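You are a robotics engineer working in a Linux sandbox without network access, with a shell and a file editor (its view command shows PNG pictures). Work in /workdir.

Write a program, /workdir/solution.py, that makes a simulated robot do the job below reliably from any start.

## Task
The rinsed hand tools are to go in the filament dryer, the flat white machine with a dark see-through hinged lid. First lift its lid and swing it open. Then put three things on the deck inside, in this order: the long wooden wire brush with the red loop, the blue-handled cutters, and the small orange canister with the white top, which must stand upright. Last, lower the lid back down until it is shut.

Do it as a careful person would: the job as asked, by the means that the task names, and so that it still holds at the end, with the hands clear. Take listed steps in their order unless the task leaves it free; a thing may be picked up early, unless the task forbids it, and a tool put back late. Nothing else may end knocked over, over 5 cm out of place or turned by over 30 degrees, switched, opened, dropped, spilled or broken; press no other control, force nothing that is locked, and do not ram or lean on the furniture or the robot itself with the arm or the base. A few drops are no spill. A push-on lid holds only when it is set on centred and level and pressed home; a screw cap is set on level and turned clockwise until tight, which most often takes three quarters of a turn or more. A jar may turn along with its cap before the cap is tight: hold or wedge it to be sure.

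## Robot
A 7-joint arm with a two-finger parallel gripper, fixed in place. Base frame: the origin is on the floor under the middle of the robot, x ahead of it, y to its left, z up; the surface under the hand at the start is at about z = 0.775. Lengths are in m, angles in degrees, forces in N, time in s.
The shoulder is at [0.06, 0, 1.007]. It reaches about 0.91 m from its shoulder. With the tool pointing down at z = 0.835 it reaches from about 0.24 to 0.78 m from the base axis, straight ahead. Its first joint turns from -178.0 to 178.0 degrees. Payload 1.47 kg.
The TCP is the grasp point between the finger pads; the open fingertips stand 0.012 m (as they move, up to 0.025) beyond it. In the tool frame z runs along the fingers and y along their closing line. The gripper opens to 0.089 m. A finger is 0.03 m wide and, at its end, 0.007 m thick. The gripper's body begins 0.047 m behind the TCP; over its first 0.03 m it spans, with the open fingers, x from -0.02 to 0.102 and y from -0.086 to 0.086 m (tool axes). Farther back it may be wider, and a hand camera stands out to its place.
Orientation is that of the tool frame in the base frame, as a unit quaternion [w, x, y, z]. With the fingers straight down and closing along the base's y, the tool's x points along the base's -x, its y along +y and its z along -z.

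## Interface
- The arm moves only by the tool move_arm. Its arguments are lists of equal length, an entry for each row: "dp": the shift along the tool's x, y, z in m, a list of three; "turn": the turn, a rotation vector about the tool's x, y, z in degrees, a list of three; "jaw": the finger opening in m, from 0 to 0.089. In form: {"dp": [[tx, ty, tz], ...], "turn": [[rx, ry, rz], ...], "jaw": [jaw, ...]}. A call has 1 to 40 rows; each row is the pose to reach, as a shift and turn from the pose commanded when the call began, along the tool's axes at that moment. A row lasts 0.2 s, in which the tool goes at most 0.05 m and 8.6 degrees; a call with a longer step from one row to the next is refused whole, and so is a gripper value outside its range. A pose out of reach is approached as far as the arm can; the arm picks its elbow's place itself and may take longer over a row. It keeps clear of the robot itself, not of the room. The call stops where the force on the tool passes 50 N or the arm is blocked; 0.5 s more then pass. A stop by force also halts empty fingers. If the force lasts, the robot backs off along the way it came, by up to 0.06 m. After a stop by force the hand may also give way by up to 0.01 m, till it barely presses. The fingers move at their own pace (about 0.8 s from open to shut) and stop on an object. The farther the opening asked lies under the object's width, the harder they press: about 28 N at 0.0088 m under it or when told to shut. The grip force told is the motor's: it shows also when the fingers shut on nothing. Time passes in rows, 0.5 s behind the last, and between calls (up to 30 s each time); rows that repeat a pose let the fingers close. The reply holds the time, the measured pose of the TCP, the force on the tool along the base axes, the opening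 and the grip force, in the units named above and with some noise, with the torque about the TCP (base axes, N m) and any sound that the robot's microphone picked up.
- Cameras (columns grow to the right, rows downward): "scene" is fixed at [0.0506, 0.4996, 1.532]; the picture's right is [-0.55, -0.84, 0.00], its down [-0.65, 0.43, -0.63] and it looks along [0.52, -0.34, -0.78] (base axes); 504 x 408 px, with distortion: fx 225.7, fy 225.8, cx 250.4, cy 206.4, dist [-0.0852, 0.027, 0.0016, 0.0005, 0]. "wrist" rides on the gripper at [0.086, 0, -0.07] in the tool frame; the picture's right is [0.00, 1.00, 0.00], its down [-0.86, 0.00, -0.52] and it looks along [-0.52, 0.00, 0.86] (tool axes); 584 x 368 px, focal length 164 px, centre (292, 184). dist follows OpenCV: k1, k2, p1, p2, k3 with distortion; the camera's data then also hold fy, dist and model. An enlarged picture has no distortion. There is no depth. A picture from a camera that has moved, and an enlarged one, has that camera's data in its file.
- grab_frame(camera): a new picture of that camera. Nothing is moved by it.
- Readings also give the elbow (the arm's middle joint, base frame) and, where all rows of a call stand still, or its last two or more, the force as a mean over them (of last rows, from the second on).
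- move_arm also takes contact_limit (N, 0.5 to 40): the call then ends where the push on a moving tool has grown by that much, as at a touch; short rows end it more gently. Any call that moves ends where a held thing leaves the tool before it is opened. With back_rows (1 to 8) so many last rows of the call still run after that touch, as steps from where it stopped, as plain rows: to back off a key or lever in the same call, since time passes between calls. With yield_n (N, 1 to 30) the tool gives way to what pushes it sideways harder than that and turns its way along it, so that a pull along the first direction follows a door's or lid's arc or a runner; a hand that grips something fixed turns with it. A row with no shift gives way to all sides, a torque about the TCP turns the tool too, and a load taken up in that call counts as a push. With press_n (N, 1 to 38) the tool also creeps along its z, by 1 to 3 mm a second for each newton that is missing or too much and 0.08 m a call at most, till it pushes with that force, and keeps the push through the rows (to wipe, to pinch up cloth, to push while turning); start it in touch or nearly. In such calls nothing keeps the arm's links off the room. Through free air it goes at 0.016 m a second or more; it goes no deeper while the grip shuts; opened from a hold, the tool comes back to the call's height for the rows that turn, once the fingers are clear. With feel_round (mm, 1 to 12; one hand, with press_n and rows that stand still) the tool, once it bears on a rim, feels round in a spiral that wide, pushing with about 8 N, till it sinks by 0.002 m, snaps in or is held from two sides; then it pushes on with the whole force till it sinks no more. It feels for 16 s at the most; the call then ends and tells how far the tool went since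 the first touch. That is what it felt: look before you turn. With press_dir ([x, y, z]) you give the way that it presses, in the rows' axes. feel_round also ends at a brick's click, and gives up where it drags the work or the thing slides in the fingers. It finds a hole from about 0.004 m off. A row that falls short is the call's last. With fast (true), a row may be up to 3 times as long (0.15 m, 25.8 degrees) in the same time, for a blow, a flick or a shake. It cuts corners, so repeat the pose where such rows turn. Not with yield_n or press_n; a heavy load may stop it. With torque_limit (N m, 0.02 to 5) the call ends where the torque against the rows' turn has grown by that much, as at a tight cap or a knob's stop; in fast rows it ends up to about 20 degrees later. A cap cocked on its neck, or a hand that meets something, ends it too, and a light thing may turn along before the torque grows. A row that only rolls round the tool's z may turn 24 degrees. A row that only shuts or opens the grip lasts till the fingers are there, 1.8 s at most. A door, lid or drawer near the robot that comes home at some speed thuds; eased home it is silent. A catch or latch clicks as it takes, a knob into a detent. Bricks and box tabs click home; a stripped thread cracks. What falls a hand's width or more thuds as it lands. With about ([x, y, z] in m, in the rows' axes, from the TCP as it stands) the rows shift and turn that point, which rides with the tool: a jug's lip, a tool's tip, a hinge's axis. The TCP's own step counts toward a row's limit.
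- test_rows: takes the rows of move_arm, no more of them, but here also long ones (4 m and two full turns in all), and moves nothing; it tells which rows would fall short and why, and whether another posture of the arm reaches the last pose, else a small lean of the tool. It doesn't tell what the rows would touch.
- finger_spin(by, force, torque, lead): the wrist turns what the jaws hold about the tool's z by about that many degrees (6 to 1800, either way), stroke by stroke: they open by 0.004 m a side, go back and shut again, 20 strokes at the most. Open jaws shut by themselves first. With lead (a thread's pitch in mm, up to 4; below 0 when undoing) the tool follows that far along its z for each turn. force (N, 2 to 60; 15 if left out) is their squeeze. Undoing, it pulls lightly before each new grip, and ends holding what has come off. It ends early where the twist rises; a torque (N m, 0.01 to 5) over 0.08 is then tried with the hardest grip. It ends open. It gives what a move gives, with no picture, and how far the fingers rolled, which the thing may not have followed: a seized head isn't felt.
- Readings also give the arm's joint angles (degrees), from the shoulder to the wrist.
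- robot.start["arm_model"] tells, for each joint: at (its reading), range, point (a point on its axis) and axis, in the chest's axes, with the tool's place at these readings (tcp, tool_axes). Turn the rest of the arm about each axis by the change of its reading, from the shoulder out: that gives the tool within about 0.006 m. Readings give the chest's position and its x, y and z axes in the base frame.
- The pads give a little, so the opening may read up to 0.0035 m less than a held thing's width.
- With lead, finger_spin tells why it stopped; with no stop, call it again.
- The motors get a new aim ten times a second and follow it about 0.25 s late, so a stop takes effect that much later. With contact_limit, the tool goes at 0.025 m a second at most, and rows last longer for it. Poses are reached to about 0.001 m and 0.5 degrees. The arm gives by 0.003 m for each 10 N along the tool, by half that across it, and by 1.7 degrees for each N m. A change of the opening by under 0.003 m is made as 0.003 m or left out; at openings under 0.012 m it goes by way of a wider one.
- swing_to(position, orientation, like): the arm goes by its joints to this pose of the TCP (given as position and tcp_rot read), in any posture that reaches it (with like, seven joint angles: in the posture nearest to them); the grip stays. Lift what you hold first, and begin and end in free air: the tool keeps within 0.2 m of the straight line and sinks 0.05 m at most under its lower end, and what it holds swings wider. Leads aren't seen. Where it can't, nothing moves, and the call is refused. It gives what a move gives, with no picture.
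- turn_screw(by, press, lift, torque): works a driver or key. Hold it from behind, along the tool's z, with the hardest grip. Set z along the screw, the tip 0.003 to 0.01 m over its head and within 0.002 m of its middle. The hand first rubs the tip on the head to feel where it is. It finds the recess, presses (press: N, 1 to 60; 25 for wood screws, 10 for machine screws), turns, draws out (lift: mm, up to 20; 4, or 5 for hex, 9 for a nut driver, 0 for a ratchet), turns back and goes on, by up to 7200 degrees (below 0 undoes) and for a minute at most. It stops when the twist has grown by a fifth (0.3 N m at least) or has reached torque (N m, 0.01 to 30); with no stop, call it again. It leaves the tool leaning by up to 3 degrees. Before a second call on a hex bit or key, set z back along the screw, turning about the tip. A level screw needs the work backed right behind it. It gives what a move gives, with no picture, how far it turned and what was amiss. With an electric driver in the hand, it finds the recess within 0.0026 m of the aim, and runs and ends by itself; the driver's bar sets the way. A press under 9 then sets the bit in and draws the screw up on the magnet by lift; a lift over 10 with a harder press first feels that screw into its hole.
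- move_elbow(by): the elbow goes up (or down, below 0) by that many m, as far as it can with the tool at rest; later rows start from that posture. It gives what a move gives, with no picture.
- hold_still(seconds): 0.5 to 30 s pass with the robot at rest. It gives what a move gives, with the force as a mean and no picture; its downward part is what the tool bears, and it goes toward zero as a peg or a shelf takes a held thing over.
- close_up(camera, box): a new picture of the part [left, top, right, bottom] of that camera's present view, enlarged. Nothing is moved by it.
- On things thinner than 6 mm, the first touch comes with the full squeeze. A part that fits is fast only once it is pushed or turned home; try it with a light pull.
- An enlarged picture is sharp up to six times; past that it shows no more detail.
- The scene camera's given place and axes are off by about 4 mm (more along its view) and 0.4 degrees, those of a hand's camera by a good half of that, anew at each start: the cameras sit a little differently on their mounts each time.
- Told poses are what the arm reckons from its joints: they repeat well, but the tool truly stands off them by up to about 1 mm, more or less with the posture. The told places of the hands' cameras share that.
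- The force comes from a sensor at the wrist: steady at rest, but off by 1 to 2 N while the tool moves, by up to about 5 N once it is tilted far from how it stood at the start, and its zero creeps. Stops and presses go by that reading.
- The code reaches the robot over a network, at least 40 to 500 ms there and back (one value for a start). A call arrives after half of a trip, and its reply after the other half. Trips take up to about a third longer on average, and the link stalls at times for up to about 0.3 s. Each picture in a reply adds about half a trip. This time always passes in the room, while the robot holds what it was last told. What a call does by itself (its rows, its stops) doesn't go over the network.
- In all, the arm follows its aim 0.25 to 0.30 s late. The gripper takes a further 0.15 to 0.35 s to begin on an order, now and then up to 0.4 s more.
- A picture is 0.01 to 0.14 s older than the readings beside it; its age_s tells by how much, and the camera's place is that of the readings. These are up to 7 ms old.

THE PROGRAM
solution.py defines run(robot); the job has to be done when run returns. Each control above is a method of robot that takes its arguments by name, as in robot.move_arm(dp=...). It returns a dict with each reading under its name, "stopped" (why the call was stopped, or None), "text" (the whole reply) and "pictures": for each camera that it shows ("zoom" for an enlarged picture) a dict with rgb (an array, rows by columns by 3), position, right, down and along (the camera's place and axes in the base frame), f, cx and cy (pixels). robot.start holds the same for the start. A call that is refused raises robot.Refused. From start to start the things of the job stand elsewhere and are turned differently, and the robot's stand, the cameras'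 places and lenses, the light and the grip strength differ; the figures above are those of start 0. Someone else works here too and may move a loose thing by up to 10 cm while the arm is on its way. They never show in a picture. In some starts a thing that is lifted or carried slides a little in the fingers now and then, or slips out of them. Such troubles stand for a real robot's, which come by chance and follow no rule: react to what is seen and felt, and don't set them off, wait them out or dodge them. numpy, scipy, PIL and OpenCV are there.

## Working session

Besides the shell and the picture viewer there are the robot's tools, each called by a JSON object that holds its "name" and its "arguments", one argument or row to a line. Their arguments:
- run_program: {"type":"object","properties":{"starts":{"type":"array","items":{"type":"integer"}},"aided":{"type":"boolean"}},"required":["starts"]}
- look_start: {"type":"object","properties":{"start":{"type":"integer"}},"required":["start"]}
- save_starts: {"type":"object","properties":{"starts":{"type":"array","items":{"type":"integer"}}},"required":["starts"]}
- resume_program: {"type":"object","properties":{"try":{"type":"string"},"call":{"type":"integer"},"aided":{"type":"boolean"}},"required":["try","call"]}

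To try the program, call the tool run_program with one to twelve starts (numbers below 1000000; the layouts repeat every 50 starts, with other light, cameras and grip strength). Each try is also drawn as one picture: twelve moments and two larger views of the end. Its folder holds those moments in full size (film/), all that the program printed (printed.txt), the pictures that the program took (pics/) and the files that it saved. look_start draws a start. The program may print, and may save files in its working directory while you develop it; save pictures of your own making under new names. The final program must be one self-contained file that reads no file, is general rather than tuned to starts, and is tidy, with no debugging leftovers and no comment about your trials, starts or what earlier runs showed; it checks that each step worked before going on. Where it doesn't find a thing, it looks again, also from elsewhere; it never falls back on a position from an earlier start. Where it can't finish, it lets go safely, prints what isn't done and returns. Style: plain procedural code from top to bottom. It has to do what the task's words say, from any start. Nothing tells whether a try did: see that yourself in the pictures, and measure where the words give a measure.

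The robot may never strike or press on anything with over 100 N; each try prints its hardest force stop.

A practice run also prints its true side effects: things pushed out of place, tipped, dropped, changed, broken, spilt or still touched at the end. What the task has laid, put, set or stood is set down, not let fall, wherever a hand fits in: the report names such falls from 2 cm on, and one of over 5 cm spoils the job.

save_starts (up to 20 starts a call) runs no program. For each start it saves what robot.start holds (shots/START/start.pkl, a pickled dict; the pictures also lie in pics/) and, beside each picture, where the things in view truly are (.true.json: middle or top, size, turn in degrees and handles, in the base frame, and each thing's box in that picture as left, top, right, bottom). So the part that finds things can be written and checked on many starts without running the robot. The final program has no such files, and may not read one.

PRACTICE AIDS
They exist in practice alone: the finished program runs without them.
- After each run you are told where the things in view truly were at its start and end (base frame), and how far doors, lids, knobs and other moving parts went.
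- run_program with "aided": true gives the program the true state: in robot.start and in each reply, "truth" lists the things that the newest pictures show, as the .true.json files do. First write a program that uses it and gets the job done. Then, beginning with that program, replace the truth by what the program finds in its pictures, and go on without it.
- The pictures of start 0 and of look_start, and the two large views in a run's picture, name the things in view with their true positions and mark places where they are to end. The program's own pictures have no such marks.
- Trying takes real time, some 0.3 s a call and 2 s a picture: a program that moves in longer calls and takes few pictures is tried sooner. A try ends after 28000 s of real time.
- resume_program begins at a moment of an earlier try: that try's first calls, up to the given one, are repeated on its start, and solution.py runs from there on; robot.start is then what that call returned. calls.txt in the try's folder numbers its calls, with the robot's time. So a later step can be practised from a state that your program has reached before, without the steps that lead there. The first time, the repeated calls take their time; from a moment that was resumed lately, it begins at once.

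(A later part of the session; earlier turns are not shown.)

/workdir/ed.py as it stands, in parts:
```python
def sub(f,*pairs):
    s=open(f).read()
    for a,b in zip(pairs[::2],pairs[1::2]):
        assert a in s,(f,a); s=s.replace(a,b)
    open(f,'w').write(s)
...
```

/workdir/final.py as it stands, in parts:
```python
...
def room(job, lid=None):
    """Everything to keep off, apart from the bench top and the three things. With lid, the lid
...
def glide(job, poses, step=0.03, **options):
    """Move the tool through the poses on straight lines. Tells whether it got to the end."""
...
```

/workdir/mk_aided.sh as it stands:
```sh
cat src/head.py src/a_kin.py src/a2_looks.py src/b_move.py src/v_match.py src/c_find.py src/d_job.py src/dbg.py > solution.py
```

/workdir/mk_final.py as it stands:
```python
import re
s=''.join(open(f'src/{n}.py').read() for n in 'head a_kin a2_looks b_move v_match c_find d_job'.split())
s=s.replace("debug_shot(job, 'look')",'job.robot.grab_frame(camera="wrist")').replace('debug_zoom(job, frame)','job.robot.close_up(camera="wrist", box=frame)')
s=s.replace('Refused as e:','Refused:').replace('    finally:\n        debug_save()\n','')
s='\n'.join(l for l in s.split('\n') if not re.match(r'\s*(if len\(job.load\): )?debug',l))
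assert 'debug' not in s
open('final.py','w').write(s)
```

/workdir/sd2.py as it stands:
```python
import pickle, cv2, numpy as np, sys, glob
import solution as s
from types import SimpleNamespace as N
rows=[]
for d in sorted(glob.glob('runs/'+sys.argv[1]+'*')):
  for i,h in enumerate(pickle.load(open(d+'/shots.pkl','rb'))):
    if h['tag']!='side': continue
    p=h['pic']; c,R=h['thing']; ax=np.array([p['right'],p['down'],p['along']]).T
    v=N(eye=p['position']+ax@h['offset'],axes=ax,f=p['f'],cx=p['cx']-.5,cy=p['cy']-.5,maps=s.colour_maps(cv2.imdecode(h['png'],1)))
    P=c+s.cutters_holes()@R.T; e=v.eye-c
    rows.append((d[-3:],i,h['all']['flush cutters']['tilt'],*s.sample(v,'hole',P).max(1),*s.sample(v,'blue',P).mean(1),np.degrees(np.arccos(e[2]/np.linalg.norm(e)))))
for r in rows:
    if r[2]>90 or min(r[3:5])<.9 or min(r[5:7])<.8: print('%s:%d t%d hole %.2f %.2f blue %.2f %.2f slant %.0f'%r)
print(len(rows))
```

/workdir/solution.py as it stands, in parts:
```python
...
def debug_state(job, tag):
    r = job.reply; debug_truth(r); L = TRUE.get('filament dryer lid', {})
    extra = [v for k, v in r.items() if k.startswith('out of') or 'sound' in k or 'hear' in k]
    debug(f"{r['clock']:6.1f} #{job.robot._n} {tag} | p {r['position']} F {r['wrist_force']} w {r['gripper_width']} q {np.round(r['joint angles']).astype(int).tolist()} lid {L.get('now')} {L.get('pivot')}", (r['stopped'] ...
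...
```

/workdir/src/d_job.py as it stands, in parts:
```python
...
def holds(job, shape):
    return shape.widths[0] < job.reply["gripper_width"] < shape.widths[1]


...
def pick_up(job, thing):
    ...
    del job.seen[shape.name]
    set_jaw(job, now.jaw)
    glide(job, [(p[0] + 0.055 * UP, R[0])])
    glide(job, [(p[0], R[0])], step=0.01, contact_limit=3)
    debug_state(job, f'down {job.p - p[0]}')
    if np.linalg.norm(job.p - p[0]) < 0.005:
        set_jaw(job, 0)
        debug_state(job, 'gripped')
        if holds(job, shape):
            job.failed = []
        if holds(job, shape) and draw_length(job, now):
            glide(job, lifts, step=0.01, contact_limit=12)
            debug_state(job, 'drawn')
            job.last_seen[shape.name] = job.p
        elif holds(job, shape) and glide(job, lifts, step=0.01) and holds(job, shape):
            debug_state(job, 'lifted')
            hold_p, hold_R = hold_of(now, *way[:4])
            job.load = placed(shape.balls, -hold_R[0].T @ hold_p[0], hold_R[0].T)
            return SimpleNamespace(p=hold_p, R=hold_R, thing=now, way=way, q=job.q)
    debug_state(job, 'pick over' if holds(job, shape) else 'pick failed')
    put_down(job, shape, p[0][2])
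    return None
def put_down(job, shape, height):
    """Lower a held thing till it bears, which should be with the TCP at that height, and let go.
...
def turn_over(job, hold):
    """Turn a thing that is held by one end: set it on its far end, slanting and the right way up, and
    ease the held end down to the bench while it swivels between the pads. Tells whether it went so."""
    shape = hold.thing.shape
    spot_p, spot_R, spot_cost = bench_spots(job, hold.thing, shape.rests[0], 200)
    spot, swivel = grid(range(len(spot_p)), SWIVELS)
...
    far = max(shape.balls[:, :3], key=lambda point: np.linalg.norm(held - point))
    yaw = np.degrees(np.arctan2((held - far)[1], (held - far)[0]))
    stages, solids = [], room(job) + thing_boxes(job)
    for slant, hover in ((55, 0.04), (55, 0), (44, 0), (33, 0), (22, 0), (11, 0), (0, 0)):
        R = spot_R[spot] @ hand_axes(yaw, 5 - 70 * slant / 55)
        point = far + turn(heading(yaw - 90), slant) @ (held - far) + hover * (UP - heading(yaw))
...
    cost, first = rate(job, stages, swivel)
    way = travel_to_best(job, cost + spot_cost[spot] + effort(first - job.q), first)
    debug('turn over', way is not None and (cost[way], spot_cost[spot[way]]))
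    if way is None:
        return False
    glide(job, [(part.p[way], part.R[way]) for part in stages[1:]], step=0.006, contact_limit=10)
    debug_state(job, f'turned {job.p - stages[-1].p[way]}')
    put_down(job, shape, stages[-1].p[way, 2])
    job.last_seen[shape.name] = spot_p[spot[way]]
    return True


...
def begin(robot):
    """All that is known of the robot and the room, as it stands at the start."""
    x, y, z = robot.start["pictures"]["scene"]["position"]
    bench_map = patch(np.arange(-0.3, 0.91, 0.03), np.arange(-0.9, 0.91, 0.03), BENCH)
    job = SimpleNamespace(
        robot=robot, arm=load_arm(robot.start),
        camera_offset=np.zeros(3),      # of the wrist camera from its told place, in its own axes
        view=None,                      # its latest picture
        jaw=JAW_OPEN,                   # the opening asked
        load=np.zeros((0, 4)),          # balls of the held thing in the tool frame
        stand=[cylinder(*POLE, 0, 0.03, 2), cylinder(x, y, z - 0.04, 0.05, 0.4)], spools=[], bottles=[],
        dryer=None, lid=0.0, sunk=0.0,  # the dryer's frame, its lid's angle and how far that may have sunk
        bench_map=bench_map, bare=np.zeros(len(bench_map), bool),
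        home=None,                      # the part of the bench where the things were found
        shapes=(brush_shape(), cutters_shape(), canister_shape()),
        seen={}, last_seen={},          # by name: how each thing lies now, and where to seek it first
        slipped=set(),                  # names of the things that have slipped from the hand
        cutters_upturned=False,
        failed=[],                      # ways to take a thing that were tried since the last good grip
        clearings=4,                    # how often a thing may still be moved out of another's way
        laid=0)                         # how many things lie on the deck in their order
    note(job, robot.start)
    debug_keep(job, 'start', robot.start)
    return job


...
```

```bash
cd /workdir && sh lg.sh 036; grep -h "turned" runs/036*/log.txt | cut -c1-210; python3 sd2.py 036 | awk '($2!="t180" && $4<.9 && $5<.9) || ($2=="t180" && ($4>0.26 || $5>0.26))'
```

```text
== runs/036_start263 Done: the three things are in the dryer and its lid is shut.
| H | cut 4,180,0,-5,0,0,-60 c6.7 w12 FAILED#49 z0.8789 left | cut 4,180,-10,-5,0,0,0 c6.5 w12 low1 | cut 0,0,60,0,0,0,0 c2.5 w10 turn over ((0.11926654783447142), (5.253 194.3 #100 turned [0. 0. 0.] | p [0.5624 low4 stunt flipped | bru 2,0,10,0,0,0,0 c4.0 w25 drawn24 low0 | bru 0,0,20,0,0,0,0 c0.4 w16 stunt brush True 637 | bru 1,0,-10,0,0,0,0 c6.7 w16 low0 | bru 3,180,60,0,0,0,0 c3.5 w30 turn over ((0.011402567615271487), (5.37 410.5 #198 turned [0. 0. 0.] | p [0.5892 low4 | bru 0,180,20,0,0,0,0 c0.2 w16 low-1 off0 wall29 | cut 4,180,0,0,0,0,0 c5.8 w12 low0 | cut 0,0,60,0,0,0,-20 c2.6 w11 turn over ((0.17922432854365777), (5.056 559.3 #274 turned [0.0001 0.0002 0.0047] low4 | cut 3,180,20,0,0,0,0 c1.5 w12 low-2 off2 wall19 | can 12,180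,40,0,0,0,-20 c1.4 w44 low0 off1 wall55 | H lid1.0 lid0.3
== runs/036_start264 Done: the three things are in the dryer and its lid is shut.
| H | cut 0,0,-10,0,0,0,0 c6.1 w11 low2 | cut 0,0,60,0,0,0,25 c2.7 w11 turn over ((0.5877328956563798), (5.0226 176.1 #90 turned [0. 0. 0.] | p [0.273,  stunt flipped | can 6,0,30,0,0,0,-40 c6.2 w44 NOTCARRIED#113 z0.8504 left | bru 2,0,30,-10,0,0,-80 c5.2 w14 drawn14 low1 | bru 0,0,30,-10,0,0,-80 c1.7 w16 stunt brush True 766 | bru 0,0,-10,0,0,0,-60 c2.3 w16 low1 off5 wall24 | cut 0,0,30,5,0,0,0 c2.3 w12 low2 off3 wall23 | can 10,180,20,0,0,0,0 c1.5 w44 low-2 off2 wall52 | H lid1.0 lid1.0
== runs/036_start271 Done: the three things are in the dryer and its lid is shut.
| H | cut 0,0,60,5,0,0,0 c5.0 w10 turn over ((0.10435215342901304), (5.272 126.7 #66 turned [0. 0. 0.] | p [0.3014, stunt flipped | bru 2,0,20,0,0,0,-40 c4.2 w26 drawn25 low0 | bru 0,0,20,0,0,0,-40 c0.6 w16 stunt brush True 765 | bru 3,180,60,0,0,0,-80 c4.9 w30 turn over ((0.002870432835772524), (5.32 296.0 #149 turned [0.0008 0.0003 0.0058] low6 | bru 0,0,20,0,0,0,0 c0.4 w16 low2 off7 wall27 | cut 0,180,-10,0,0,0,0 c6.0 w12 low5 | cut 0,0,60,0,0,0,-60 c2.8 w10 FAILED#215 z0.8631 left | cut 0,0,60,0,0,0,-60 c2.9 w10 turn over ((0.11976620788747945), (5.140 472.9 #243 turned [0.0003 0.001  0.0053] low5 | cut 3,180,-10,0,0,0,0 c1.5 w12 low2 off1 wall20 | can 3,0,40,0,0,0,-60 c1.5 w43 low-1 off2 wall52 | H lid1.0 lid-0.2
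== runs/036_start282 Done: the three things are in the dryer and its lid is shut.
| H | cut 4,0,-10,0,0,0,0 c6.2 w12 FAILED#43 z0.8428 left | cut 4,0,-10,0,0,0,0 c6.2 w12 low1 | cut 0,0,60,0,0,0,25 c2.6 w10 turn over ((0.22423602444052443), (5.108 174.8 #97 turned [0.     0.0008 0.0056]  low6 stunt flipped | can 8,0,30,0,0,0,-20 c6.1 w44 low0 | bru 2,0,20,-5,0,0,-60 c4.5 w26 drawn23 low1 | bru 0,0,30,-5,0,0,-40 c0.8 w16 stunt brush True 766 | bru 1,180,40,10,0,0,-60 c2.9 w31 low0 off7 wall31 | cut 0,180,0,0,0,0,0 c6.0 w12 low15 | cut 0,0,60,0,0,0,-80 c2.8 w10 turn over ((0.24959626024320308), (5.064 447.1 #250 turned [0.0009 0.001  0.0059] low6 | cut 0,180,-10,0,0,0,-20 c1.6 w12 low3 off1 wall14 | can 4,0,-30,0,0,0,0 c2.0 w44 low0 off1 wall44 | H lid1.0 lid0.6
 194.3 #100 turned [0. 0. 0.] | p [0.5624, 0.0941, 0.8059] F [-0.9, 0.2, 6.8] w 0.0104 q [-6, 20, 16, 123, -3, 34, -42] lid 89.1 [0.335, -0.19, 0.833] 
 410.5 #198 turned [0. 0. 0.] | p [0.5892, 0.2107, 0.8084] F [-2.1, -1.9, 7.3] w 0.0288 q [1, 32, 22, 103, -9, 48, -91] lid 89.1 [0.335, -0.19, 0.833] 
 559.3 #274 turned [0.0001 0.0002 0.0047] | p [0.6001, 0.0896, 0.8065] F [-0.4, 0.4, 2.2] w 0.0108 q [43, 32, -37, 109, 24, 47, 76] lid 86.6 [0.335, -0.19, 0.832] stopped in row 26: the force on the tool change
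 176.1 #90 turned [0. 0. 0.] | p [0.273, 0.5179, 0.8023] F [-0.7, -0.7, -0.5] w 0.0 q [46, 30, 22, 109, -9, 41, -56] lid 89.2 [0.407, 0.21, 0.833] 
 126.7 #66 turned [0. 0. 0.] | p [0.3014, 0.4906, 0.8021] F [0.1, 0.2, 0.0] w 0.0 q [43, 28, 21, 112, -8, 40, -61] lid 89.3 [0.407, 0.139, 0.833] 
 296.0 #149 turned [0.0008 0.0003 0.0058] | p [0.2313, 0.52, 0.8106] F [0.3, 0.2, 1.0] w 0.0289 q [50, 28, 22, 108, -7, 46, -102] lid 89.3 [0.407, 0.139, 0.833] stopped in row 40: the force on the tool changed 
 472.9 #243 turned [0.0003 0.001  0.0053] | p [0.304, 0.4885, 0.8071] F [1.3, 0.3, 2.0] w 0.0109 q [45, 27, 20, 110, -11, 44, -58] lid 88.2 [0.406, 0.139, 0.833] stopped in row 26: the force on the tool changed
 174.8 #97 turned [0.     0.0008 0.0056] | p [0.2737, 0.5183, 0.8074] F [-0.6, -0.3, 1.0] w 0.0109 q [63, 27, 3, 109, 4, 41, -65] lid 89.3 [0.371, 0.174, 0.833] stopped in row 26: the force on the tool changed 
 447.1 #250 turned [0.0009 0.001  0.0059] | p [0.2746, 0.5185, 0.8077] F [0.1, -0.1, 1.3] w 0.0109 q [66, 27, 1, 109, 6, 41, -66] lid 89.1 [0.371, 0.174, 0.833] stopped in row 26: the force on the tool changed 
263:28 t180 hole 0.00 0.31 blue 0.91 0.53 slant 6
77
```

```bash
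cd /workdir && python3 - <<'E'
from ed import *
sub('src/d_job.py','''    glide(job, [(part.p[way], part.R[way]) for part in stages[1:]], step=0.006, contact_limit=10)
    debug_state(job, f'turned {job.p - stages[-1].p[way]}')
    put_down(job, shape, stages[-1].p[way, 2])
    job.last_seen[shape.name] = spot_p[spot[way]]
''','''    if holds(job, shape):
        glide(job, [(part.p[way], part.R[way]) for part in stages[1:]], step=0.006, contact_limit=10)
    debug_state(job, f'turned {job.p - stages[-1].p[way]}')
    job.last_seen[shape.name] = spot_p[spot[way]]
    put_down(job, shape, stages[-1].p[way, 2])
''','''while it swivels between the pads. Tells whether it went so."""''','''while it swivels between the pads. Tells whether there was room."""''',
'''        cutters_upturned=False,
''','''        cutters_upturned=False,         # whether the cutters last showed their underside
''')
E
python3 mk_final.py && cp final.py solution.py && python3 -c "import solution" ; awk 'length>110' solution.py; diff final_032.py final.py; python3 -m pyflakes solution.py 2>&1 | head
```

```text
25a26
> PINCH = np.array([-0.01, 0, 0.021])     # the pads' corner, by which a steeply leaning hand holds
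324a326,331
> def cutters_holes():
>     """For each handle, points round the small hole that it has on its top."""
>     near = patch(np.linspace(-0.006, 0.006, 13), np.linspace(-0.005, 0.005, 11), 0.006)
>     return np.array([(-0.05, side * 0.0445, 0) + near @ turn(UP, side * 19) for side in (1, -1)])
> 
> 
386,387c393,397
<     return shape_of("cutters", balls, [resting([cutters_pattern()], np.eye(3), 0.005, grips)],
<                     jaws=(0.038, 0.024), widths=(0.005, 0.02), rolls=(-5, 0, 5), lean_cost=0.0006)
---
>     mirrored = np.array([(-0.024, 0.0345, 0, -20, 0, 0)] + grips) * (1, -1, 1, 1, 1, 1)
>     rests = [resting([cutters_pattern()], np.eye(3), 0.005, grips),
>              resting([], turn(X, 180), 0.005, mirrored, righting=(0, 0, 60))]
>     return shape_of("cutters", balls, rests, jaws=(0.038, 0.024), widths=(0.005, 0.02), rolls=(-5, 0, 5),
>                     lean_cost=0.0006, rightings=6)
703a714
>     maps["hole"] = maps["speck"] * cv2.erode(maps["blue"], np.ones((5, 5)))
735c746,747
<     return take_in(job, job.robot.grab_frame(camera="wrist")["pictures"]["wrist"])
---
>     job.view = take_in(job, job.robot.grab_frame(camera="wrist")["pictures"]["wrist"])
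>     return job.view
738c750
< def look_closer(job, view, place):
---
> def look_closer(job, place, times=2.2):
740,741c752,754
<     half = np.array([view.cx, view.cy]) / 2.2
<     middle = np.clip(pixels(view, place), half, 2 * np.array([view.cx, view.cy]) - half)
---
>     centre = np.array([job.view.cx, job.view.cy])
>     half = centre / times
>     middle = np.clip(pixels(job.view, place), half, 2 * centre - half)
892a906,919
> def tell_side(job, cutters):
>     """Look closely for the holes that tell the cutters' top from their underside. Where the handles' ends
>     don't show well, the side last seen still counts."""
>     points = cutters.p + cutters_holes() @ cutters.R.T
>     view = look_closer(job, points.mean((0, 1)), max(1.5, 12 * np.linalg.norm(cutters.p - job.view.eye)))
>     if sample(view, "hole", points).max() > 0.5:
>         job.cutters_upturned = False
>     elif sample(view, "blue", points).mean(1).min() > 0.6 and not cutters.leans:
>         job.cutters_upturned = True
>     if job.cutters_upturned:
>         cutters.rest = cutters.shape.rests[1]
>         cutters.R = cutters.R @ cutters.rest.axes
> 
> 
914,915c941,944
<     found = [thing for thing in found if thing.score > least]
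<     return max(found, key=lambda thing: thing.score, default=None)
---
>     best = max((thing for thing in found if thing.score > least), key=lambda thing: thing.score, default=None)
>     if best and shape.name == "cutters":
>         tell_side(job, best)
>     return best
930,931c959
<     view = look(job)
<     now = find(job, view, thing.shape, thing.p, 0.13, 0.45)
---
>     now = find(job, look(job), thing.shape, thing.p, 0.13, 0.45)
933c961
<         closer = look_closer(job, view, thing.p)
---
>         closer = look_closer(job, thing.p)
971c999
<             take_stock(job, look_closer(job, view, place), place, 0.25)
---
>             take_stock(job, look_closer(job, place), place, 0.25)
1144c1172
<     """How a thing is to lie on the deck. The brush goes in as it lies, if it can't be turned over."""
---
>     """How a thing is to lie on the deck. A tool goes in as it lies, if it can't be turned over."""
1199c1227,1228
<         taking = [stage(p + R @ hold_p + height * UP, R @ hold_R, solids, laid.jaw) for height in (0.075, 0)]
---
>         taking = [stage(p + R @ hold_p + height * UP, R @ hold_R, solids, jaw)
>                   for height, jaw in ((0.075, JAW_OPEN), (0, laid.jaw))]
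1283,1284c1312,1313
<     """Which ways take the upturned brush so that it can be turned end over end."""
<     upturned = thing.shape.name == "brush" and thing.rest is not deck_rest(thing) and not thing.leans
---
>     """Which ways take an upturned thing so that it can be turned end over end."""
>     upturned = thing.rest.righting is not None and thing.rest is not deck_rest(thing) and not thing.leans
1318c1347
<         cost[fit] += np.where(turns_over(thing, ways[:, fit]), 0, onward)
---
>         cost[fit] += np.where(turns_over(thing, ways[:, fit]), 0.03 * roll[fit] ** 2, onward)
1427,1428c1456,1457
<     """Turn the brush, held by its head, end over end: set it on its tail, slanting and the right way
<     up, and ease the head down to the bench while it swivels between the pads. Tells whether it went so."""
---
>     """Turn a thing that is held by one end: set it on its far end, slanting and the right way up, and
>     ease the held end down to the bench while it swivels between the pads. Tells whether there was room."""
1432,1438c1461,1468
<     spot, tail = spot.astype(int), -0.1 * X
<     head, solids = shape.rests[0].grips[hold.thing.rest.righting[0], :3], room(job) + thing_boxes(job)
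<     stages = []
<     for slant, height in ((50, 0.04), (50, 0), (40, 0), (30, 0), (20, 0), (10, 0), (0, 0)):
<         R = spot_R[spot] @ hand_axes(0, 5 - 1.5 * slant)
<         p = spot_p[spot] + spot_R[spot] @ (tail + turn(Y, -slant) @ (head - tail)) + height * UP
<         stages.append(stage(p - 0.018 * R[..., 2], R, solids, shape.jaws[0]))
---
>     spot, held = spot.astype(int), at_height(hold.p[0] + hold.R[0] @ PINCH, 0)
>     far = max(shape.balls[:, :3], key=lambda point: np.linalg.norm(held - point))
>     yaw = np.degrees(np.arctan2((held - far)[1], (held - far)[0]))
>     stages, solids = [], room(job) + thing_boxes(job)
>     for slant, hover in ((55, 0.04), (55, 0), (44, 0), (33, 0), (22, 0), (11, 0), (0, 0)):
>         R = spot_R[spot] @ hand_axes(yaw, 5 - 70 * slant / 55)
>         point = far + turn(heading(yaw - 90), slant) @ (held - far) + hover * (UP - heading(yaw))
>         stages.append(stage(spot_p[spot] + spot_R[spot] @ point - R @ PINCH, R, solids, shape.jaws[0]))
1443,1444c1473,1474
<     glide(job, [(part.p[way], part.R[way]) for part in stages[1:]], step=0.006, contact_limit=10)
<     put_down(job, shape, stages[-1].p[way, 2])
---
>     if holds(job, shape):
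>         glide(job, [(part.p[way], part.R[way]) for part in stages[1:]], step=0.006, contact_limit=10)
1445a1476
>     put_down(job, shape, stages[-1].p[way, 2])
1532a1564
>         view=None,                      # its latest picture
1541a1574
>         cutters_upturned=False,         # whether the cutters last showed their underside
python3.13: No module named pyflakes
```

{"name": "run_program", "arguments": {
  "starts": [301,305,310,312,316,318,320,325,328,332,334,338]
}}

```text
start 301: the program ran to its end; ended at 317 s after 151 calls; force stops 0; side effects: none; picture: runs/037_start301/film.png
truly, at the start (base frame, m): filament dryer lid middle [0.431, 0.304, 0.888], turned to -0.0 degrees (shut 0.0, open 100.0); brass brush middle [0.233, 0.79, 0.788], turned 45.0 degrees; flush cutters middle [0.237, 0.422, 0.78], turned -23.0 degrees; spent desiccant canister middle [0.372, 0.544, 0.801], turned -168.0 degrees; isopropyl bottle cap middle [0.057, 0.498, 0.928], turned 136.0 degrees; isopropyl bottle middle [0.057, 0.498, 0.854], turned 136.0 degrees; filament dryer plug middle [0.233, 0.247, 0.83], turned 39.0 degrees
truly, at the end (base frame, m): filament dryer lid middle [0.431, 0.304, 0.888], turned to -0.0 degrees (shut 0.0, open 100.0); flush cutters middle [0.469, 0.223, 0.832], turned -59.0 degrees; flush cutters handle middle [0.427, 0.257, 0.832], turned to -0.0 degrees (shut 0.0, open 19.0); filament dryer middle [0.442, 0.314, 0.808], turned 135.0 degrees; filament dryer start button middle [0.467, 0.478, 0.819], slid to -0.0 (shut 0.0, open 0.004); filament dryer heat dial middle [0.564, 0.387, 0.824], turned to 0.0 degrees (shut 0.0, open 120.0); filament dryer power switch middle [0.611, 0.35, 0.822], turned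 to -0.0 degrees (shut 0.0, open 44.0); filament dryer plug middle [0.233, 0.247, 0.83], turned 39.0 degrees; untrimmed phone stand middle [0.665, 0.424, 0.815], turned 135.0 degrees; filament dryer cord middle [0.337, 0.143, 0.79]; isopropyl bottle cap middle [0.057, 0.498, 0.928], turned 136.0 degrees
truly, parts that move: filament dryer lid turns from 0 (shut) to 100 (open) degrees: -0 at the start, -0 to 89.3 on the way, -0 at the end; flush cutters handle turns from 0 (shut) to 19 (open) degrees: -0 at the start, -0 to -0 on the way, -0 at the end; filament dryer start button slides from 0 (shut) to 4 (open) mm: -0 at the start, -0 to -0 on the way, -0 at the end; filament dryer heat dial turns from 0 (shut) to 120 (open) degrees: 0 at the start, 0 to 0 on the way, 0 at the end; filament dryer power switch turns from 0 (shut) to 44 (open) degrees: -0 at the start, -0 to -0 on the way, -0 at the end; winder take up turntable turns from 0 (shut) to 360 (open) degrees: -0 at the start, -0 to -0 on the way, -0 at the end; spool winder crank turns from 0 (shut) to 360 (open) degrees: -0 at the start, -0 to -0 on the way, -0 at the end
Done: the three things are in the dryer and its lid is shut.

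start 305: the program ran to its end; ended at 292 s after 144 calls; force stops 0; side effects: none; picture: runs/037_start305/film.png
truly, at the start (base frame, m): filament dryer lid middle [0.502, 0.233, 0.888], turned to -0.0 degrees (shut 0.0, open 100.0); brass brush middle [0.304, 0.719, 0.788], turned 45.0 degrees; flush cutters middle [0.311, 0.48, 0.78], turned -40.0 degrees; spent desiccant canister middle [0.533, 0.537, 0.801], turned 158.0 degrees; filament dryer plug middle [0.304, 0.177, 0.83], turned 39.0 degrees; filament dryer middle [0.512, 0.243, 0.808], turned 135.0 degrees; isopropyl bottle cap middle [0.128, 0.428, 0.928], turned 136.0 degrees
truly, at the end (base frame, m): filament dryer lid middle [0.502, 0.233, 0.888], turned to -0.0 degrees (shut 0.0, open 100.0); brass brush middle [0.499, 0.239, 0.837], turned -179.0 degrees; filament dryer deck top [0.499, 0.23, 0.826], turned 135.0 degrees; flush cutters middle [0.459, 0.245, 0.832], turned -29.0 degrees; spent desiccant canister middle [0.558, 0.235, 0.852], turned -13.0 degrees; flush cutters handle middle [0.406, 0.255, 0.832], turned to -0.0 degrees (shut 0.0, open 19.0); filament dryer middle [0.512, 0.244, 0.808], turned 135.0 degrees; filament dryer heat dial middle [0.635, 0.316, 0.824], turned to 0.0 degrees (shut 0.0, open 120.0); filament dryer power switch middle [0.682, 0.279, 0.822], turned to -0.0 degrees (shut 0.0, open 44.0); filament dryer plug middle [0.304, 0.177, 0.83], turned 39.0 degrees; filament dryer cord middle [0.408, 0.073, 0.79]; untrimmed phone stand middle [0.735, 0.353, 0.815], turned 135.0 degrees; isopropyl bottle cap middle [0.128, 0.428, 0.928], turned 136.0 degrees
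truly, parts that move: filament dryer lid turns from 0 (shut) to 100 (open) degrees: -0 at the start, -0 to 89.5 on the way, -0 at the end; filament dryer heat dial turns from 0 (shut) to 120 (open) degrees: 0 at the start, 0 to 0 on the way, 0 at the end; winder take up turntable turns from 0 (shut) to 360 (open) degrees: -0 at the start, -0 to -0 on the way, -0 at the end; spool winder crank turns from 0 (shut) to 360 (open) degrees: -0 at the start, -0 to -0 on the way, -0 at the end; filament dryer power switch turns from 0 (shut) to 44 (open) degrees: -0 at the start, -0 to -0 on the way, -0 at the end; flush cutters handle turns from 0 (shut) to 19 (open) degrees: -0 at the start, -0 to -0 on the way, -0 at the end; filament dryer start button slides from 0 (shut) to 4 (open) mm: -0 at the start, -0 to -0 on the way, -0 at the end
Done: the three things are in the dryer and its lid is shut.

start 310: the program ran to its end; ended at 265 s after 138 calls; force stops 0; side effects: none; picture: runs/037_start310/film.png
truly, at the start (base frame, m): filament dryer lid middle [0.42, -0.24, 0.888], turned to -0.0 degrees (shut 0.0, open 100.0); brass brush middle [0.623, 0.244, 0.788], turned 0.0 degrees; flush cutters middle [0.503, 0.057, 0.78], turned 3.0 degrees; spent desiccant canister middle [0.773, 0.051, 0.801], turned 158.0 degrees; filament dryer plug middle [0.24, -0.14, 0.83], turned -6.0 degrees; filament dryer cord middle [0.24, -0.287, 0.79]
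truly, at the end (base frame, m): filament dryer lid middle [0.42, -0.24, 0.888], turned to -0.0 degrees (shut 0.0, open 100.0); brass brush middle [0.416, -0.242, 0.837], turned -44.0 degrees; filament dryer deck top [0.415, -0.24, 0.826], turned 90.0 degrees; flush cutters middle [0.496, -0.272, 0.832], turned -29.0 degrees; spent desiccant canister middle [0.371, -0.199, 0.852], turned 39.0 degrees; flush cutters handle middle [0.443, -0.262, 0.832], turned to -0.0 degrees (shut 0.0, open 19.0); filament dryer middle [0.435, -0.24, 0.808], turned 90.0 degrees; filament dryer heat dial middle [0.573, -0.275, 0.824], turned to 0.0 degrees (shut 0.0, open 120.0); filament dryer power switch middle [0.58, -0.334, 0.822], turned to -0.0 degrees (shut 0.0, open 44.0); filament dryer plug middle [0.24, -0.14, 0.83], turned -6.0 degrees; untrimmed phone stand middle [0.67, -0.32, 0.815], turned 90.0 degrees; filament dryer cord middle [0.24, -0.287, 0.79]
truly, parts that move: filament dryer lid turns from 0 (shut) to 100 (open) degrees: -0 at the start, -0 to 89.4 on the way, -0 at the end; flush cutters handle turns from 0 (shut) to 19 (open) degrees: -0 at the start, -0 to -0 on the way, -0 at the end; filament dryer heat dial turns from 0 (shut) to 120 (open) degrees: 0 at the start, 0 to 0 on the way, 0 at the end; filament dryer power switch turns from 0 (shut) to 44 (open) degrees: -0 at the start, -0 to -0 on the way, -0 at the end; winder take up turntable turns from 0 (shut) to 360 (open) degrees: -0 at the start, -0 to -0 on the way, -0 at the end; spool winder crank turns from 0 (shut) to 360 (open) degrees: -0 at the start, -0 to -0 on the way, -0 at the end; filament dryer start button slides from 0 (shut) to 4 (open) mm: -0 at the start, -0 to -0 on the way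, -0 at the end
Done: the three things are in the dryer and its lid is shut.

start 312: the program ran to its end; ended at 320 s after 138 calls; force stops 0; side effects: none; picture: runs/037_start312/film.png
truly, at the start (base frame, m): filament dryer lid middle [0.42, -0.54, 0.888], turned to -0.0 degrees (shut 0.0, open 100.0); brass brush middle [0.623, -0.056, 0.788], turned 0.0 degrees; flush cutters middle [0.286, -0.282, 0.78], turned -172.0 degrees; spent desiccant canister middle [0.795, -0.2, 0.801], turned 99.0 degrees; isopropyl bottle cap middle [0.293, -0.138, 0.928], turned 91.0 degrees; filament dryer plug middle [0.24, -0.44, 0.83], turned -6.0 degrees
truly, at the end (base frame, m): filament dryer lid middle [0.42, -0.54, 0.888], turned to -0.0 degrees (shut 0.0, open 100.0); brass brush middle [0.415, -0.543, 0.837], turned -45.0 degrees; filament dryer deck top [0.415, -0.54, 0.826], turned 90.0 degrees; flush cutters middle [0.495, -0.571, 0.832], turned -29.0 degrees; spent desiccant canister middle [0.361, -0.5, 0.852], turned -19.0 degrees; flush cutters handle middle [0.442, -0.561, 0.832], turned to -0.0 degrees (shut 0.0, open 19.0); filament dryer middle [0.435, -0.54, 0.808], turned 90.0 degrees; filament dryer heat dial middle [0.573, -0.576, 0.824], turned to 0.0 degrees (shut 0.0, open 120.0); filament dryer power switch middle [0.58, -0.634, 0.822], turned to -0.0 degrees (shut 0.0, open 44.0); filament dryer plug middle [0.24, -0.44, 0.83], turned -6.0 degrees; filament dryer cord middle [0.24, -0.587, 0.79]; untrimmed phone stand middle [0.67, -0.62, 0.815], turned 90.0 degrees; isopropyl bottle cap middle [0.293, -0.138, 0.928], turned 91.0 degrees
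truly, parts that move: filament dryer lid turns from 0 (shut) to 100 (open) degrees: -0 at the start, -0 to 89.3 on the way, -0 at the end; flush cutters handle turns from 0 (shut) to 19 (open) degrees: -0 at the start, -0 to -0 on the way, -0 at the end; filament dryer start button slides from 0 (shut) to 4 (open) mm: -0 at the start, -0 to -0 on the way, -0 at the end; filament dryer heat dial turns from 0 (shut) to 120 (open) degrees: 0 at the start, 0 to 0 on the way, 0 at the end; filament dryer power switch turns from 0 (shut) to 44 (open) degrees: -0 at the start, -0 to -0 on the way, -0 at the end; spool winder crank turns from 0 (shut) to 360 (open) degrees: -0 at the start, -0 to -0 on the way, -0 at the end; winder take up turntable turns from 0 (shut) to 360 (open) degrees: -0 at the start, -0 to -0 on the way, -0 at the end
Done: the three things are in the dryer and its lid is shut.

start 316: the program ran to its end; ended at 361 s after 174 calls; force stops 0; side effects: none; picture: runs/037_start316/film.png
truly, at the start (base frame, m): filament dryer lid middle [0.47, -0.14, 0.888], turned to -0.0 degrees (shut 0.0, open 100.0); brass brush middle [0.673, 0.344, 0.788], turned 0.0 degrees; flush cutters middle [0.629, 0.135, 0.78], turned -15.0 degrees; spent desiccant canister middle [0.845, 0.079, 0.801], turned 128.0 degrees; isopropyl bottle cap middle [0.343, 0.262, 0.928], turned 91.0 degrees
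truly, at the end (base frame, m): filament dryer lid middle [0.47, -0.14, 0.888], turned to -0.0 degrees (shut 0.0, open 100.0); brass brush middle [0.476, -0.132, 0.837], turned 136.0 degrees; filament dryer deck top [0.465, -0.14, 0.826], turned 90.0 degrees; flush cutters middle [0.452, -0.104, 0.832], turned -74.0 degrees; spent desiccant canister middle [0.515, -0.18, 0.852], turned 27.0 degrees; flush cutters handle middle [0.422, -0.06, 0.832], turned to -0.0 degrees (shut 0.0, open 19.0); filament dryer heat dial middle [0.623, -0.175, 0.824], turned to 0.0 degrees (shut 0.0, open 120.0); filament dryer middle [0.484, -0.14, 0.808], turned 90.0 degrees; filament dryer power switch middle [0.63, -0.234, 0.822], turned to -0.0 degrees (shut 0.0, open 44.0); filament dryer plug middle [0.29, -0.04, 0.83], turned -6.0 degrees; untrimmed phone stand middle [0.72, -0.22, 0.815], turned 90.0 degrees; filament dryer cord middle [0.29, -0.187, 0.79]; empty spool middle [0.4, -0.434, 0.836], turned 10.0 degrees
truly, parts that move: filament dryer lid turns from 0 (shut) to 100 (open) degrees: -0 at the start, -0 to 89.1 on the way, -0 at the end; winder take up turntable turns from 0 (shut) to 360 (open) degrees: -0 at the start, -0 to -0 on the way, -0 at the end; spool winder crank turns from 0 (shut) to 360 (open) degrees: -0 at the start, -0 to -0 on the way, -0 at the end; filament dryer heat dial turns from 0 (shut) to 120 (open) degrees: 0 at the start, 0 to 0 on the way, 0 at the end; filament dryer power switch turns from 0 (shut) to 44 (open) degrees: -0 at the start, -0 to -0 on the way, -0 at the end; flush cutters handle turns from 0 (shut) to 19 (open) degrees: -0 at the start, -0 to -0 on the way, -0 at the end; filament dryer start button slides from 0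 (shut) to 4 (open) mm: -0 at the start, -0 to -0 on the way, -0 at the end; winder supply turntable turns from 0 (shut) to 360 (open) degrees: 0 at the start, 0 to 0 on the way, 0 at the end
Done: the three things are in the dryer and its lid is shut.

start 318: the program ran to its end; ended at 311 s after 165 calls; force stops 0; side effects: none; picture: runs/037_start318/film.png
truly, at the start (base frame, m): filament dryer lid middle [0.502, 0.233, 0.888], turned to -0.0 degrees (shut 0.0, open 100.0); brass brush middle [0.304, 0.719, 0.788], turned 45.0 degrees; flush cutters middle [0.269, 0.393, 0.78], turned 148.0 degrees; spent desiccant canister middle [0.372, 0.57, 0.801], turned -107.0 degrees; isopropyl bottle cap middle [0.128, 0.428, 0.928], turned 136.0 degrees; filament dryer plug middle [0.304, 0.177, 0.83], turned 39.0 degrees
truly, at the end (base frame, m): filament dryer lid middle [0.502, 0.233, 0.888], turned to -0.0 degrees (shut 0.0, open 100.0); brass brush middle [0.502, 0.237, 0.837], turned -179.0 degrees; filament dryer deck top [0.499, 0.23, 0.826], turned 135.0 degrees; flush cutters middle [0.463, 0.246, 0.832], turned -29.0 degrees; spent desiccant canister middle [0.561, 0.238, 0.852], turned 130.0 degrees; flush cutters handle middle [0.41, 0.256, 0.832], turned to -0.0 degrees (shut 0.0, open 19.0); filament dryer middle [0.512, 0.244, 0.808], turned 135.0 degrees; filament dryer heat dial middle [0.635, 0.316, 0.824], turned to 0.0 degrees (shut 0.0, open 120.0); filament dryer power switch middle [0.682, 0.28, 0.822], turned to -0.0 degrees (shut 0.0, open 44.0); filament dryer plug middle [0.304, 0.177, 0.83], turned 39.0 degrees; untrimmed phone stand middle [0.735, 0.353, 0.815], turned 135.0 degrees; filament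 dryer cord middle [0.408, 0.073, 0.79]; isopropyl bottle cap middle [0.128, 0.428, 0.928], turned 136.0 degrees
truly, parts that move: filament dryer lid turns from 0 (shut) to 100 (open) degrees: -0 at the start, -0 to 89 on the way, -0 at the end; flush cutters handle turns from 0 (shut) to 19 (open) degrees: -0 at the start, -0 to -0 on the way, -0 at the end; winder take up turntable turns from 0 (shut) to 360 (open) degrees: -0 at the start, -0 to -0 on the way, -0 at the end; spool winder crank turns from 0 (shut) to 360 (open) degrees: -0 at the start, -0 to -0 on the way, -0 at the end; filament dryer heat dial turns from 0 (shut) to 120 (open) degrees: 0 at the start, 0 to 0 on the way, 0 at the end; filament dryer power switch turns from 0 (shut) to 44 (open) degrees: -0 at the start, -0 to -0 on the way, -0 at the end; filament dryer start button slides from 0 (shut) to 4 (open) mm: -0 at the start, -0 to -0 on the way, -0 at the end
Done: the three things are in the dryer and its lid is shut.

start 320: the program ran to its end; ended at 375 s after 181 calls; force stops 0; side effects: none; picture: runs/037_start320/film.png
truly, at the start (base frame, m): filament dryer lid middle [0.47, -0.14, 0.888], turned to -0.0 degrees (shut 0.0, open 100.0); brass brush middle [0.673, 0.344, 0.788], turned 0.0 degrees; flush cutters middle [0.45, 0.138, 0.78], turned -121.0 degrees; spent desiccant canister middle [0.6, 0.221, 0.801], turned 58.0 degrees
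truly, at the end (base frame, m): filament dryer lid middle [0.47, -0.14, 0.888], turned to -0.0 degrees (shut 0.0, open 100.0); brass brush middle [0.475, -0.135, 0.837], turned 136.0 degrees; filament dryer deck top [0.465, -0.14, 0.826], turned 90.0 degrees; flush cutters middle [0.475, -0.181, 0.832], turned 119.0 degrees; spent desiccant canister middle [0.477, -0.072, 0.852], turned 76.0 degrees; flush cutters handle middle [0.515, -0.217, 0.832], turned to -0.0 degrees (shut 0.0, open 19.0); filament dryer middle [0.485, -0.14, 0.808], turned 90.0 degrees; filament dryer heat dial middle [0.623, -0.175, 0.824], turned to 0.0 degrees (shut 0.0, open 120.0); filament dryer power switch middle [0.63, -0.234, 0.822], turned to -0.0 degrees (shut 0.0, open 44.0); filament dryer plug middle [0.29, -0.04, 0.83], turned -6.0 degrees; untrimmed phone stand middle [0.72, -0.22, 0.815], turned 90.0 degrees; filament dryer cord middle [0.29, -0.187, 0.79]
truly, parts that move: filament dryer lid turns from 0 (shut) to 100 (open) degrees: -0 at the start, -0 to 89.3 on the way, -0 at the end; filament dryer heat dial turns from 0 (shut) to 120 (open) degrees: 0 at the start, 0 to 0 on the way, 0 at the end; filament dryer power switch turns from 0 (shut) to 44 (open) degrees: -0 at the start, -0 to -0 on the way, -0 at the end; winder take up turntable turns from 0 (shut) to 360 (open) degrees: -0 at the start, -0 to -0 on the way, -0 at the end; spool winder crank turns from 0 (shut) to 360 (open) degrees: -0 at the start, -0 to -0 on the way, -0 at the end; flush cutters handle turns from 0 (shut) to 19 (open) degrees: -0 at the start, -0 to -0 on the way, -0 at the end; filament dryer start button slides from 0 (shut) to 4 (open) mm: -0 at the start, -0 to -0 on the way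, -0 at the end
Done: the three things are in the dryer and its lid is shut.

start 325: the program ran to its end; ended at 350 s after 166 calls; force stops 0; side effects: none; picture: runs/037_start325/film.png
truly, at the start (base frame, m): filament dryer lid middle [0.42, -0.24, 0.888], turned to -0.0 degrees (shut 0.0, open 100.0); brass brush middle [0.623, 0.244, 0.788], turned 0.0 degrees; flush cutters middle [0.542, 0.076, 0.78], turned -167.0 degrees; spent desiccant canister middle [0.8, 0.008, 0.801], turned 15.0 degrees
truly, at the end (base frame, m): filament dryer lid middle [0.419, -0.24, 0.888], turned to -0.0 degrees (shut 0.0, open 100.0); brass brush middle [0.416, -0.243, 0.837], turned -44.0 degrees; filament dryer deck top [0.415, -0.24, 0.826], turned 90.0 degrees; flush cutters middle [0.414, -0.282, 0.832], turned 119.0 degrees; spent desiccant canister middle [0.474, -0.271, 0.852], turned 127.0 degrees; flush cutters handle middle [0.454, -0.319, 0.832], turned to -0.0 degrees (shut 0.0, open 19.0); filament dryer middle [0.434, -0.24, 0.808], turned 90.0 degrees; filament dryer heat dial middle [0.573, -0.275, 0.824], turned to 0.0 degrees (shut 0.0, open 120.0); filament dryer power switch middle [0.58, -0.334, 0.822], turned to -0.0 degrees (shut 0.0, open 44.0); filament dryer plug middle [0.24, -0.14, 0.83], turned -6.0 degrees; untrimmed phone stand middle [0.67, -0.32, 0.815], turned 90.0 degrees; filament dryer cord middle [0.24, -0.287, 0.79]; empty spool middle [0.35, -0.534, 0.836], turned 10.0 degrees
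truly, parts that move: filament dryer lid turns from 0 (shut) to 100 (open) degrees: -0 at the start, -0 to 89.4 on the way, -0 at the end; filament dryer heat dial turns from 0 (shut) to 120 (open) degrees: 0 at the start, 0 to 0 on the way, 0 at the end; filament dryer power switch turns from 0 (shut) to 44 (open) degrees: -0 at the start, -0 to -0 on the way, -0 at the end; winder take up turntable turns from 0 (shut) to 360 (open) degrees: -0 at the start, -0 to -0 on the way, -0 at the end; spool winder crank turns from 0 (shut) to 360 (open) degrees: -0 at the start, -0 to -0 on the way, -0 at the end; flush cutters handle turns from 0 (shut) to 19 (open) degrees: -0 at the start, -0 to -0 on the way, -0 at the end; filament dryer start button slides from 0 (shut) to 4 (open) mm: -0 at the start, -0 to -0 on the way, -0 at the end; winder supply turntable turns from 0 (shut) to 360 (open) degrees: 0 at the start, 0 to 0 on the way, 0 at the end
Done: the three things are in the dryer and its lid is shut.

start 328: the program ran to its end; ended at 362 s after 190 calls; force stops 0; side effects: none; picture: runs/037_start328/film.png
truly, at the start (base frame, m): filament dryer lid middle [0.42, -0.54, 0.888], turned to -0.0 degrees (shut 0.0, open 100.0); brass brush middle [0.623, -0.056, 0.788], turned 0.0 degrees; flush cutters middle [0.738, -0.249, 0.78], turned 9.0 degrees; spent desiccant canister middle [0.456, -0.215, 0.801], turned -73.0 degrees; isopropyl bottle cap middle [0.293, -0.138, 0.928], turned 91.0 degrees; isopropyl bottle middle [0.293, -0.138, 0.854], turned 91.0 degrees
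truly, at the end (base frame, m): filament dryer lid middle [0.42, -0.54, 0.888], turned to -0.0 degrees (shut 0.0, open 100.0); brass brush middle [0.416, -0.542, 0.837], turned -44.0 degrees; filament dryer deck top [0.415, -0.54, 0.826], turned 90.0 degrees; flush cutters middle [0.496, -0.572, 0.832], turned -29.0 degrees; spent desiccant canister middle [0.377, -0.499, 0.852], turned -95.0 degrees; flush cutters handle middle [0.443, -0.562, 0.832], turned to -0.0 degrees (shut 0.0, open 19.0); filament dryer middle [0.435, -0.54, 0.808], turned 90.0 degrees; filament dryer heat dial middle [0.573, -0.575, 0.824], turned to 0.0 degrees (shut 0.0, open 120.0); filament dryer plug middle [0.24, -0.44, 0.83], turned -6.0 degrees; filament dryer power switch middle [0.58, -0.634, 0.822], turned to -0.0 degrees (shut 0.0, open 44.0); filament dryer cord middle [0.24, -0.587, 0.79]; untrimmed phone stand middle [0.67, -0.62, 0.815], turned 90.0 degrees; isopropyl bottle cap middle [0.293, -0.138, 0.928], turned 91.0 degrees
truly, parts that move: filament dryer lid turns from 0 (shut) to 100 (open) degrees: -0 at the start, -0 to 89.6 on the way, -0 at the end; filament dryer heat dial turns from 0 (shut) to 120 (open) degrees: 0 at the start, 0 to 0 on the way, 0 at the end; filament dryer power switch turns from 0 (shut) to 44 (open) degrees: -0 at the start, -0 to -0 on the way, -0 at the end; flush cutters handle turns from 0 (shut) to 19 (open) degrees: -0 at the start, -0 to -0 on the way, -0 at the end; filament dryer start button slides from 0 (shut) to 4 (open) mm: -0 at the start, -0 to -0 on the way, -0 at the end; spool winder crank turns from 0 (shut) to 360 (open) degrees: -0 at the start, -0 to -0 on the way, -0 at the end; winder take up turntable turns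 from 0 (shut) to 360 (open) degrees: -0 at the start, -0 to -0 on the way, -0 at the end
Done: the three things are in the dryer and its lid is shut.

start 332: the program ran to its end; ended at 442 s after 211 calls; force stops 0; side effects: none; picture: runs/037_start332/film.png
truly, at the start (base frame, m): filament dryer lid middle [0.466, 0.268, 0.888], turned to -0.0 degrees (shut 0.0, open 100.0); brass brush middle [0.269, 0.755, 0.788], turned 45.0 degrees; flush cutters middle [0.364, 0.529, 0.78], turned -152.0 degrees; spent desiccant canister middle [0.376, 0.644, 0.801], turned -152.0 degrees
truly, at the end (base frame, m): filament dryer lid middle [0.466, 0.268, 0.888], turned to -0.0 degrees (shut 0.0, open 100.0); brass brush middle [0.469, 0.274, 0.837], turned 91.0 degrees; filament dryer deck top [0.463, 0.265, 0.826], turned 135.0 degrees; flush cutters middle [0.443, 0.194, 0.832], turned 178.0 degrees; spent desiccant canister middle [0.468, 0.328, 0.852], turned -80.0 degrees; flush cutters handle middle [0.494, 0.209, 0.832], turned to -0.0 degrees (shut 0.0, open 19.0); filament dryer middle [0.477, 0.279, 0.808], turned 135.0 degrees; filament dryer heat dial middle [0.6, 0.352, 0.824], turned to 0.0 degrees (shut 0.0, open 120.0); filament dryer power switch middle [0.646, 0.315, 0.822], turned to -0.0 degrees (shut 0.0, open 44.0); filament dryer plug middle [0.269, 0.212, 0.83], turned 39.0 degrees; untrimmed phone stand middle [0.7, 0.389, 0.815], turned 135.0 degrees; filament dryer cord middle [0.372, 0.108, 0.79]; isopropyl bottle cap middle [0.093, 0.463, 0.928], turned 136.0 degrees
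truly, parts that move: filament dryer lid turns from 0 (shut) to 100 (open) degrees: -0 at the start, -0 to 89.5 on the way, -0 at the end; winder take up turntable turns from 0 (shut) to 360 (open) degrees: -0 at the start, -0 to -0 on the way, -0 at the end; spool winder crank turns from 0 (shut) to 360 (open) degrees: -0 at the start, -0 to -0 on the way, -0 at the end; filament dryer heat dial turns from 0 (shut) to 120 (open) degrees: 0 at the start, 0 to 0 on the way, 0 at the end; filament dryer power switch turns from 0 (shut) to 44 (open) degrees: -0 at the start, -0 to -0 on the way, -0 at the end; flush cutters handle turns from 0 (shut) to 19 (open) degrees: -0 at the start, -0 to -0 on the way, -0 at the end; filament dryer start button slides from 0 (shut) to 4 (open) mm: -0 at the start, -0 to -0 on the way, -0 at the end
Done: the three things are in the dryer and its lid is shut.

start 334: the program ran to its end; ended at 280 s after 151 calls; force stops 0; side effects: none; picture: runs/037_start334/film.png
truly, at the start (base frame, m): filament dryer lid middle [0.502, 0.233, 0.888], turned to -0.0 degrees (shut 0.0, open 100.0); brass brush middle [0.304, 0.719, 0.788], turned 45.0 degrees; flush cutters middle [0.551, 0.597, 0.78], turned 154.0 degrees; spent desiccant canister middle [0.32, 0.514, 0.801], turned 58.0 degrees; filament dryer plug middle [0.304, 0.177, 0.83], turned 39.0 degrees; isopropyl bottle cap middle [0.128, 0.428, 0.928], turned 136.0 degrees
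truly, at the end (base frame, m): filament dryer lid middle [0.502, 0.233, 0.888], turned to -0.0 degrees (shut 0.0, open 100.0); brass brush middle [0.5, 0.24, 0.837], turned -179.0 degrees; filament dryer deck top [0.499, 0.23, 0.826], turned 135.0 degrees; flush cutters middle [0.463, 0.244, 0.832], turned -29.0 degrees; spent desiccant canister middle [0.56, 0.222, 0.852], turned -5.0 degrees; flush cutters handle middle [0.41, 0.254, 0.832], turned to -0.0 degrees (shut 0.0, open 19.0); filament dryer middle [0.512, 0.244, 0.808], turned 135.0 degrees; filament dryer start button middle [0.538, 0.408, 0.819], slid to -0.0 (shut 0.0, open 0.004); filament dryer heat dial middle [0.635, 0.316, 0.824], turned to 0.0 degrees (shut 0.0, open 120.0); filament dryer power switch middle [0.682, 0.28, 0.822], turned to -0.0 degrees (shut 0.0, open 44.0); filament dryer plug middle [0.304, 0.177, 0.83], turned 39.0 degrees; untrimmed phone stand middle [0.735, 0.353, 0.815], turned 135.0 degrees; filament dryer cord middle [0.408, 0.073, 0.79]; isopropyl bottle cap middle [0.128, 0.428, 0.928], turned 136.0 degrees
truly, parts that move: filament dryer lid turns from 0 (shut) to 100 (open) degrees: -0 at the start, -0 to 89.4 on the way, -0 at the end; filament dryer start button slides from 0 (shut) to 4 (open) mm: -0 at the start, -0 to -0 on the way, -0 at the end; filament dryer heat dial turns from 0 (shut) to 120 (open) degrees: 0 at the start, 0 to 0 on the way, 0 at the end; filament dryer power switch turns from 0 (shut) to 44 (open) degrees: -0 at the start, -0 to -0 on the way, -0 at the end; winder take up turntable turns from 0 (shut) to 360 (open) degrees: -0 at the start, -0 to -0 on the way, -0 at the end; spool winder crank turns from 0 (shut) to 360 (open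) degrees: -0 at the start, -0 to -0 on the way, -0 at the end; flush cutters handle turns from 0 (shut) to 19 (open) degrees: -0 at the start, -0 to -0 on the way, -0 at the end
Done: the three things are in the dryer and its lid is shut.

start 338: the program ran to its end; ended at 293 s after 156 calls; force stops 0; side effects: none; picture: runs/037_start338/film.png
truly, at the start (base frame, m): filament dryer lid middle [0.502, 0.233, 0.888], turned to -0.0 degrees (shut 0.0, open 100.0); brass brush middle [0.304, 0.719, 0.788], turned 45.0 degrees; flush cutters middle [0.531, 0.595, 0.78], turned -53.0 degrees; spent desiccant canister middle [0.278, 0.507, 0.801], turned -141.0 degrees; filament dryer plug middle [0.304, 0.177, 0.83], turned 39.0 degrees
truly, at the end (base frame, m): filament dryer lid middle [0.502, 0.233, 0.888], turned to -0.0 degrees (shut 0.0, open 100.0); brass brush middle [0.498, 0.227, 0.837], turned 1.0 degrees; filament dryer deck top [0.499, 0.229, 0.826], turned 135.0 degrees; flush cutters middle [0.527, 0.2, 0.832], turned 164.0 degrees; spent desiccant canister middle [0.563, 0.25, 0.852], turned 173.0 degrees; flush cutters handle middle [0.581, 0.202, 0.832], turned to -0.0 degrees (shut 0.0, open 19.0); filament dryer middle [0.512, 0.243, 0.808], turned 135.0 degrees; filament dryer heat dial middle [0.635, 0.316, 0.824], turned to 0.0 degrees (shut 0.0, open 120.0); filament dryer power switch middle [0.681, 0.28, 0.822], turned to -0.0 degrees (shut 0.0, open 44.0); empty spool middle [0.66, -0.024, 0.836], turned 55.0 degrees; filament dryer cord middle [0.408, 0.073, 0.79]; filament dryer plug middle [0.304, 0.177, 0.83], turned 39.0 degrees; winder take up turntable middle [0.66, -0.024, 0.8], turned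 to -0.0 degrees (shut 0.0, open 360.0); untrimmed phone stand middle [0.735, 0.354, 0.815], turned 135.0 degrees; purple filament spool middle [0.841, 0.198, 0.808], turned 45.0 degrees; spool winder crank middle [0.872, 0.023, 0.894], turned to -0.0 degrees (shut 0.0, open 360.0)
truly, parts that move: filament dryer lid turns from 0 (shut) to 100 (open) degrees: -0 at the start, -0 to 89.3 on the way, -0 at the end; winder take up turntable turns from 0 (shut) to 360 (open) degrees: -0 at the start, -0 to -0 on the way, -0 at the end; spool winder crank turns from 0 (shut) to 360 (open) degrees: -0 at the start, -0 to -0 on the way, -0 at the end; filament dryer heat dial turns from 0 (shut) to 120 (open) degrees: 0 at the start, 0 to 0 on the way, 0 at the end; filament dryer power switch turns from 0 (shut) to 44 (open) degrees: -0 at the start, -0 to -0 on the way, -0 at the end; flush cutters handle turns from 0 (shut) to 19 (open) degrees: -0 at the start, -0 to -0 on the way, -0 at the end; filament dryer start button slides from 0 (shut) to 4 (open) mm: -0 at the start, -0 to -0 on the way, -0 at the end
Done: the three things are in the dryer and its lid is shut.
```

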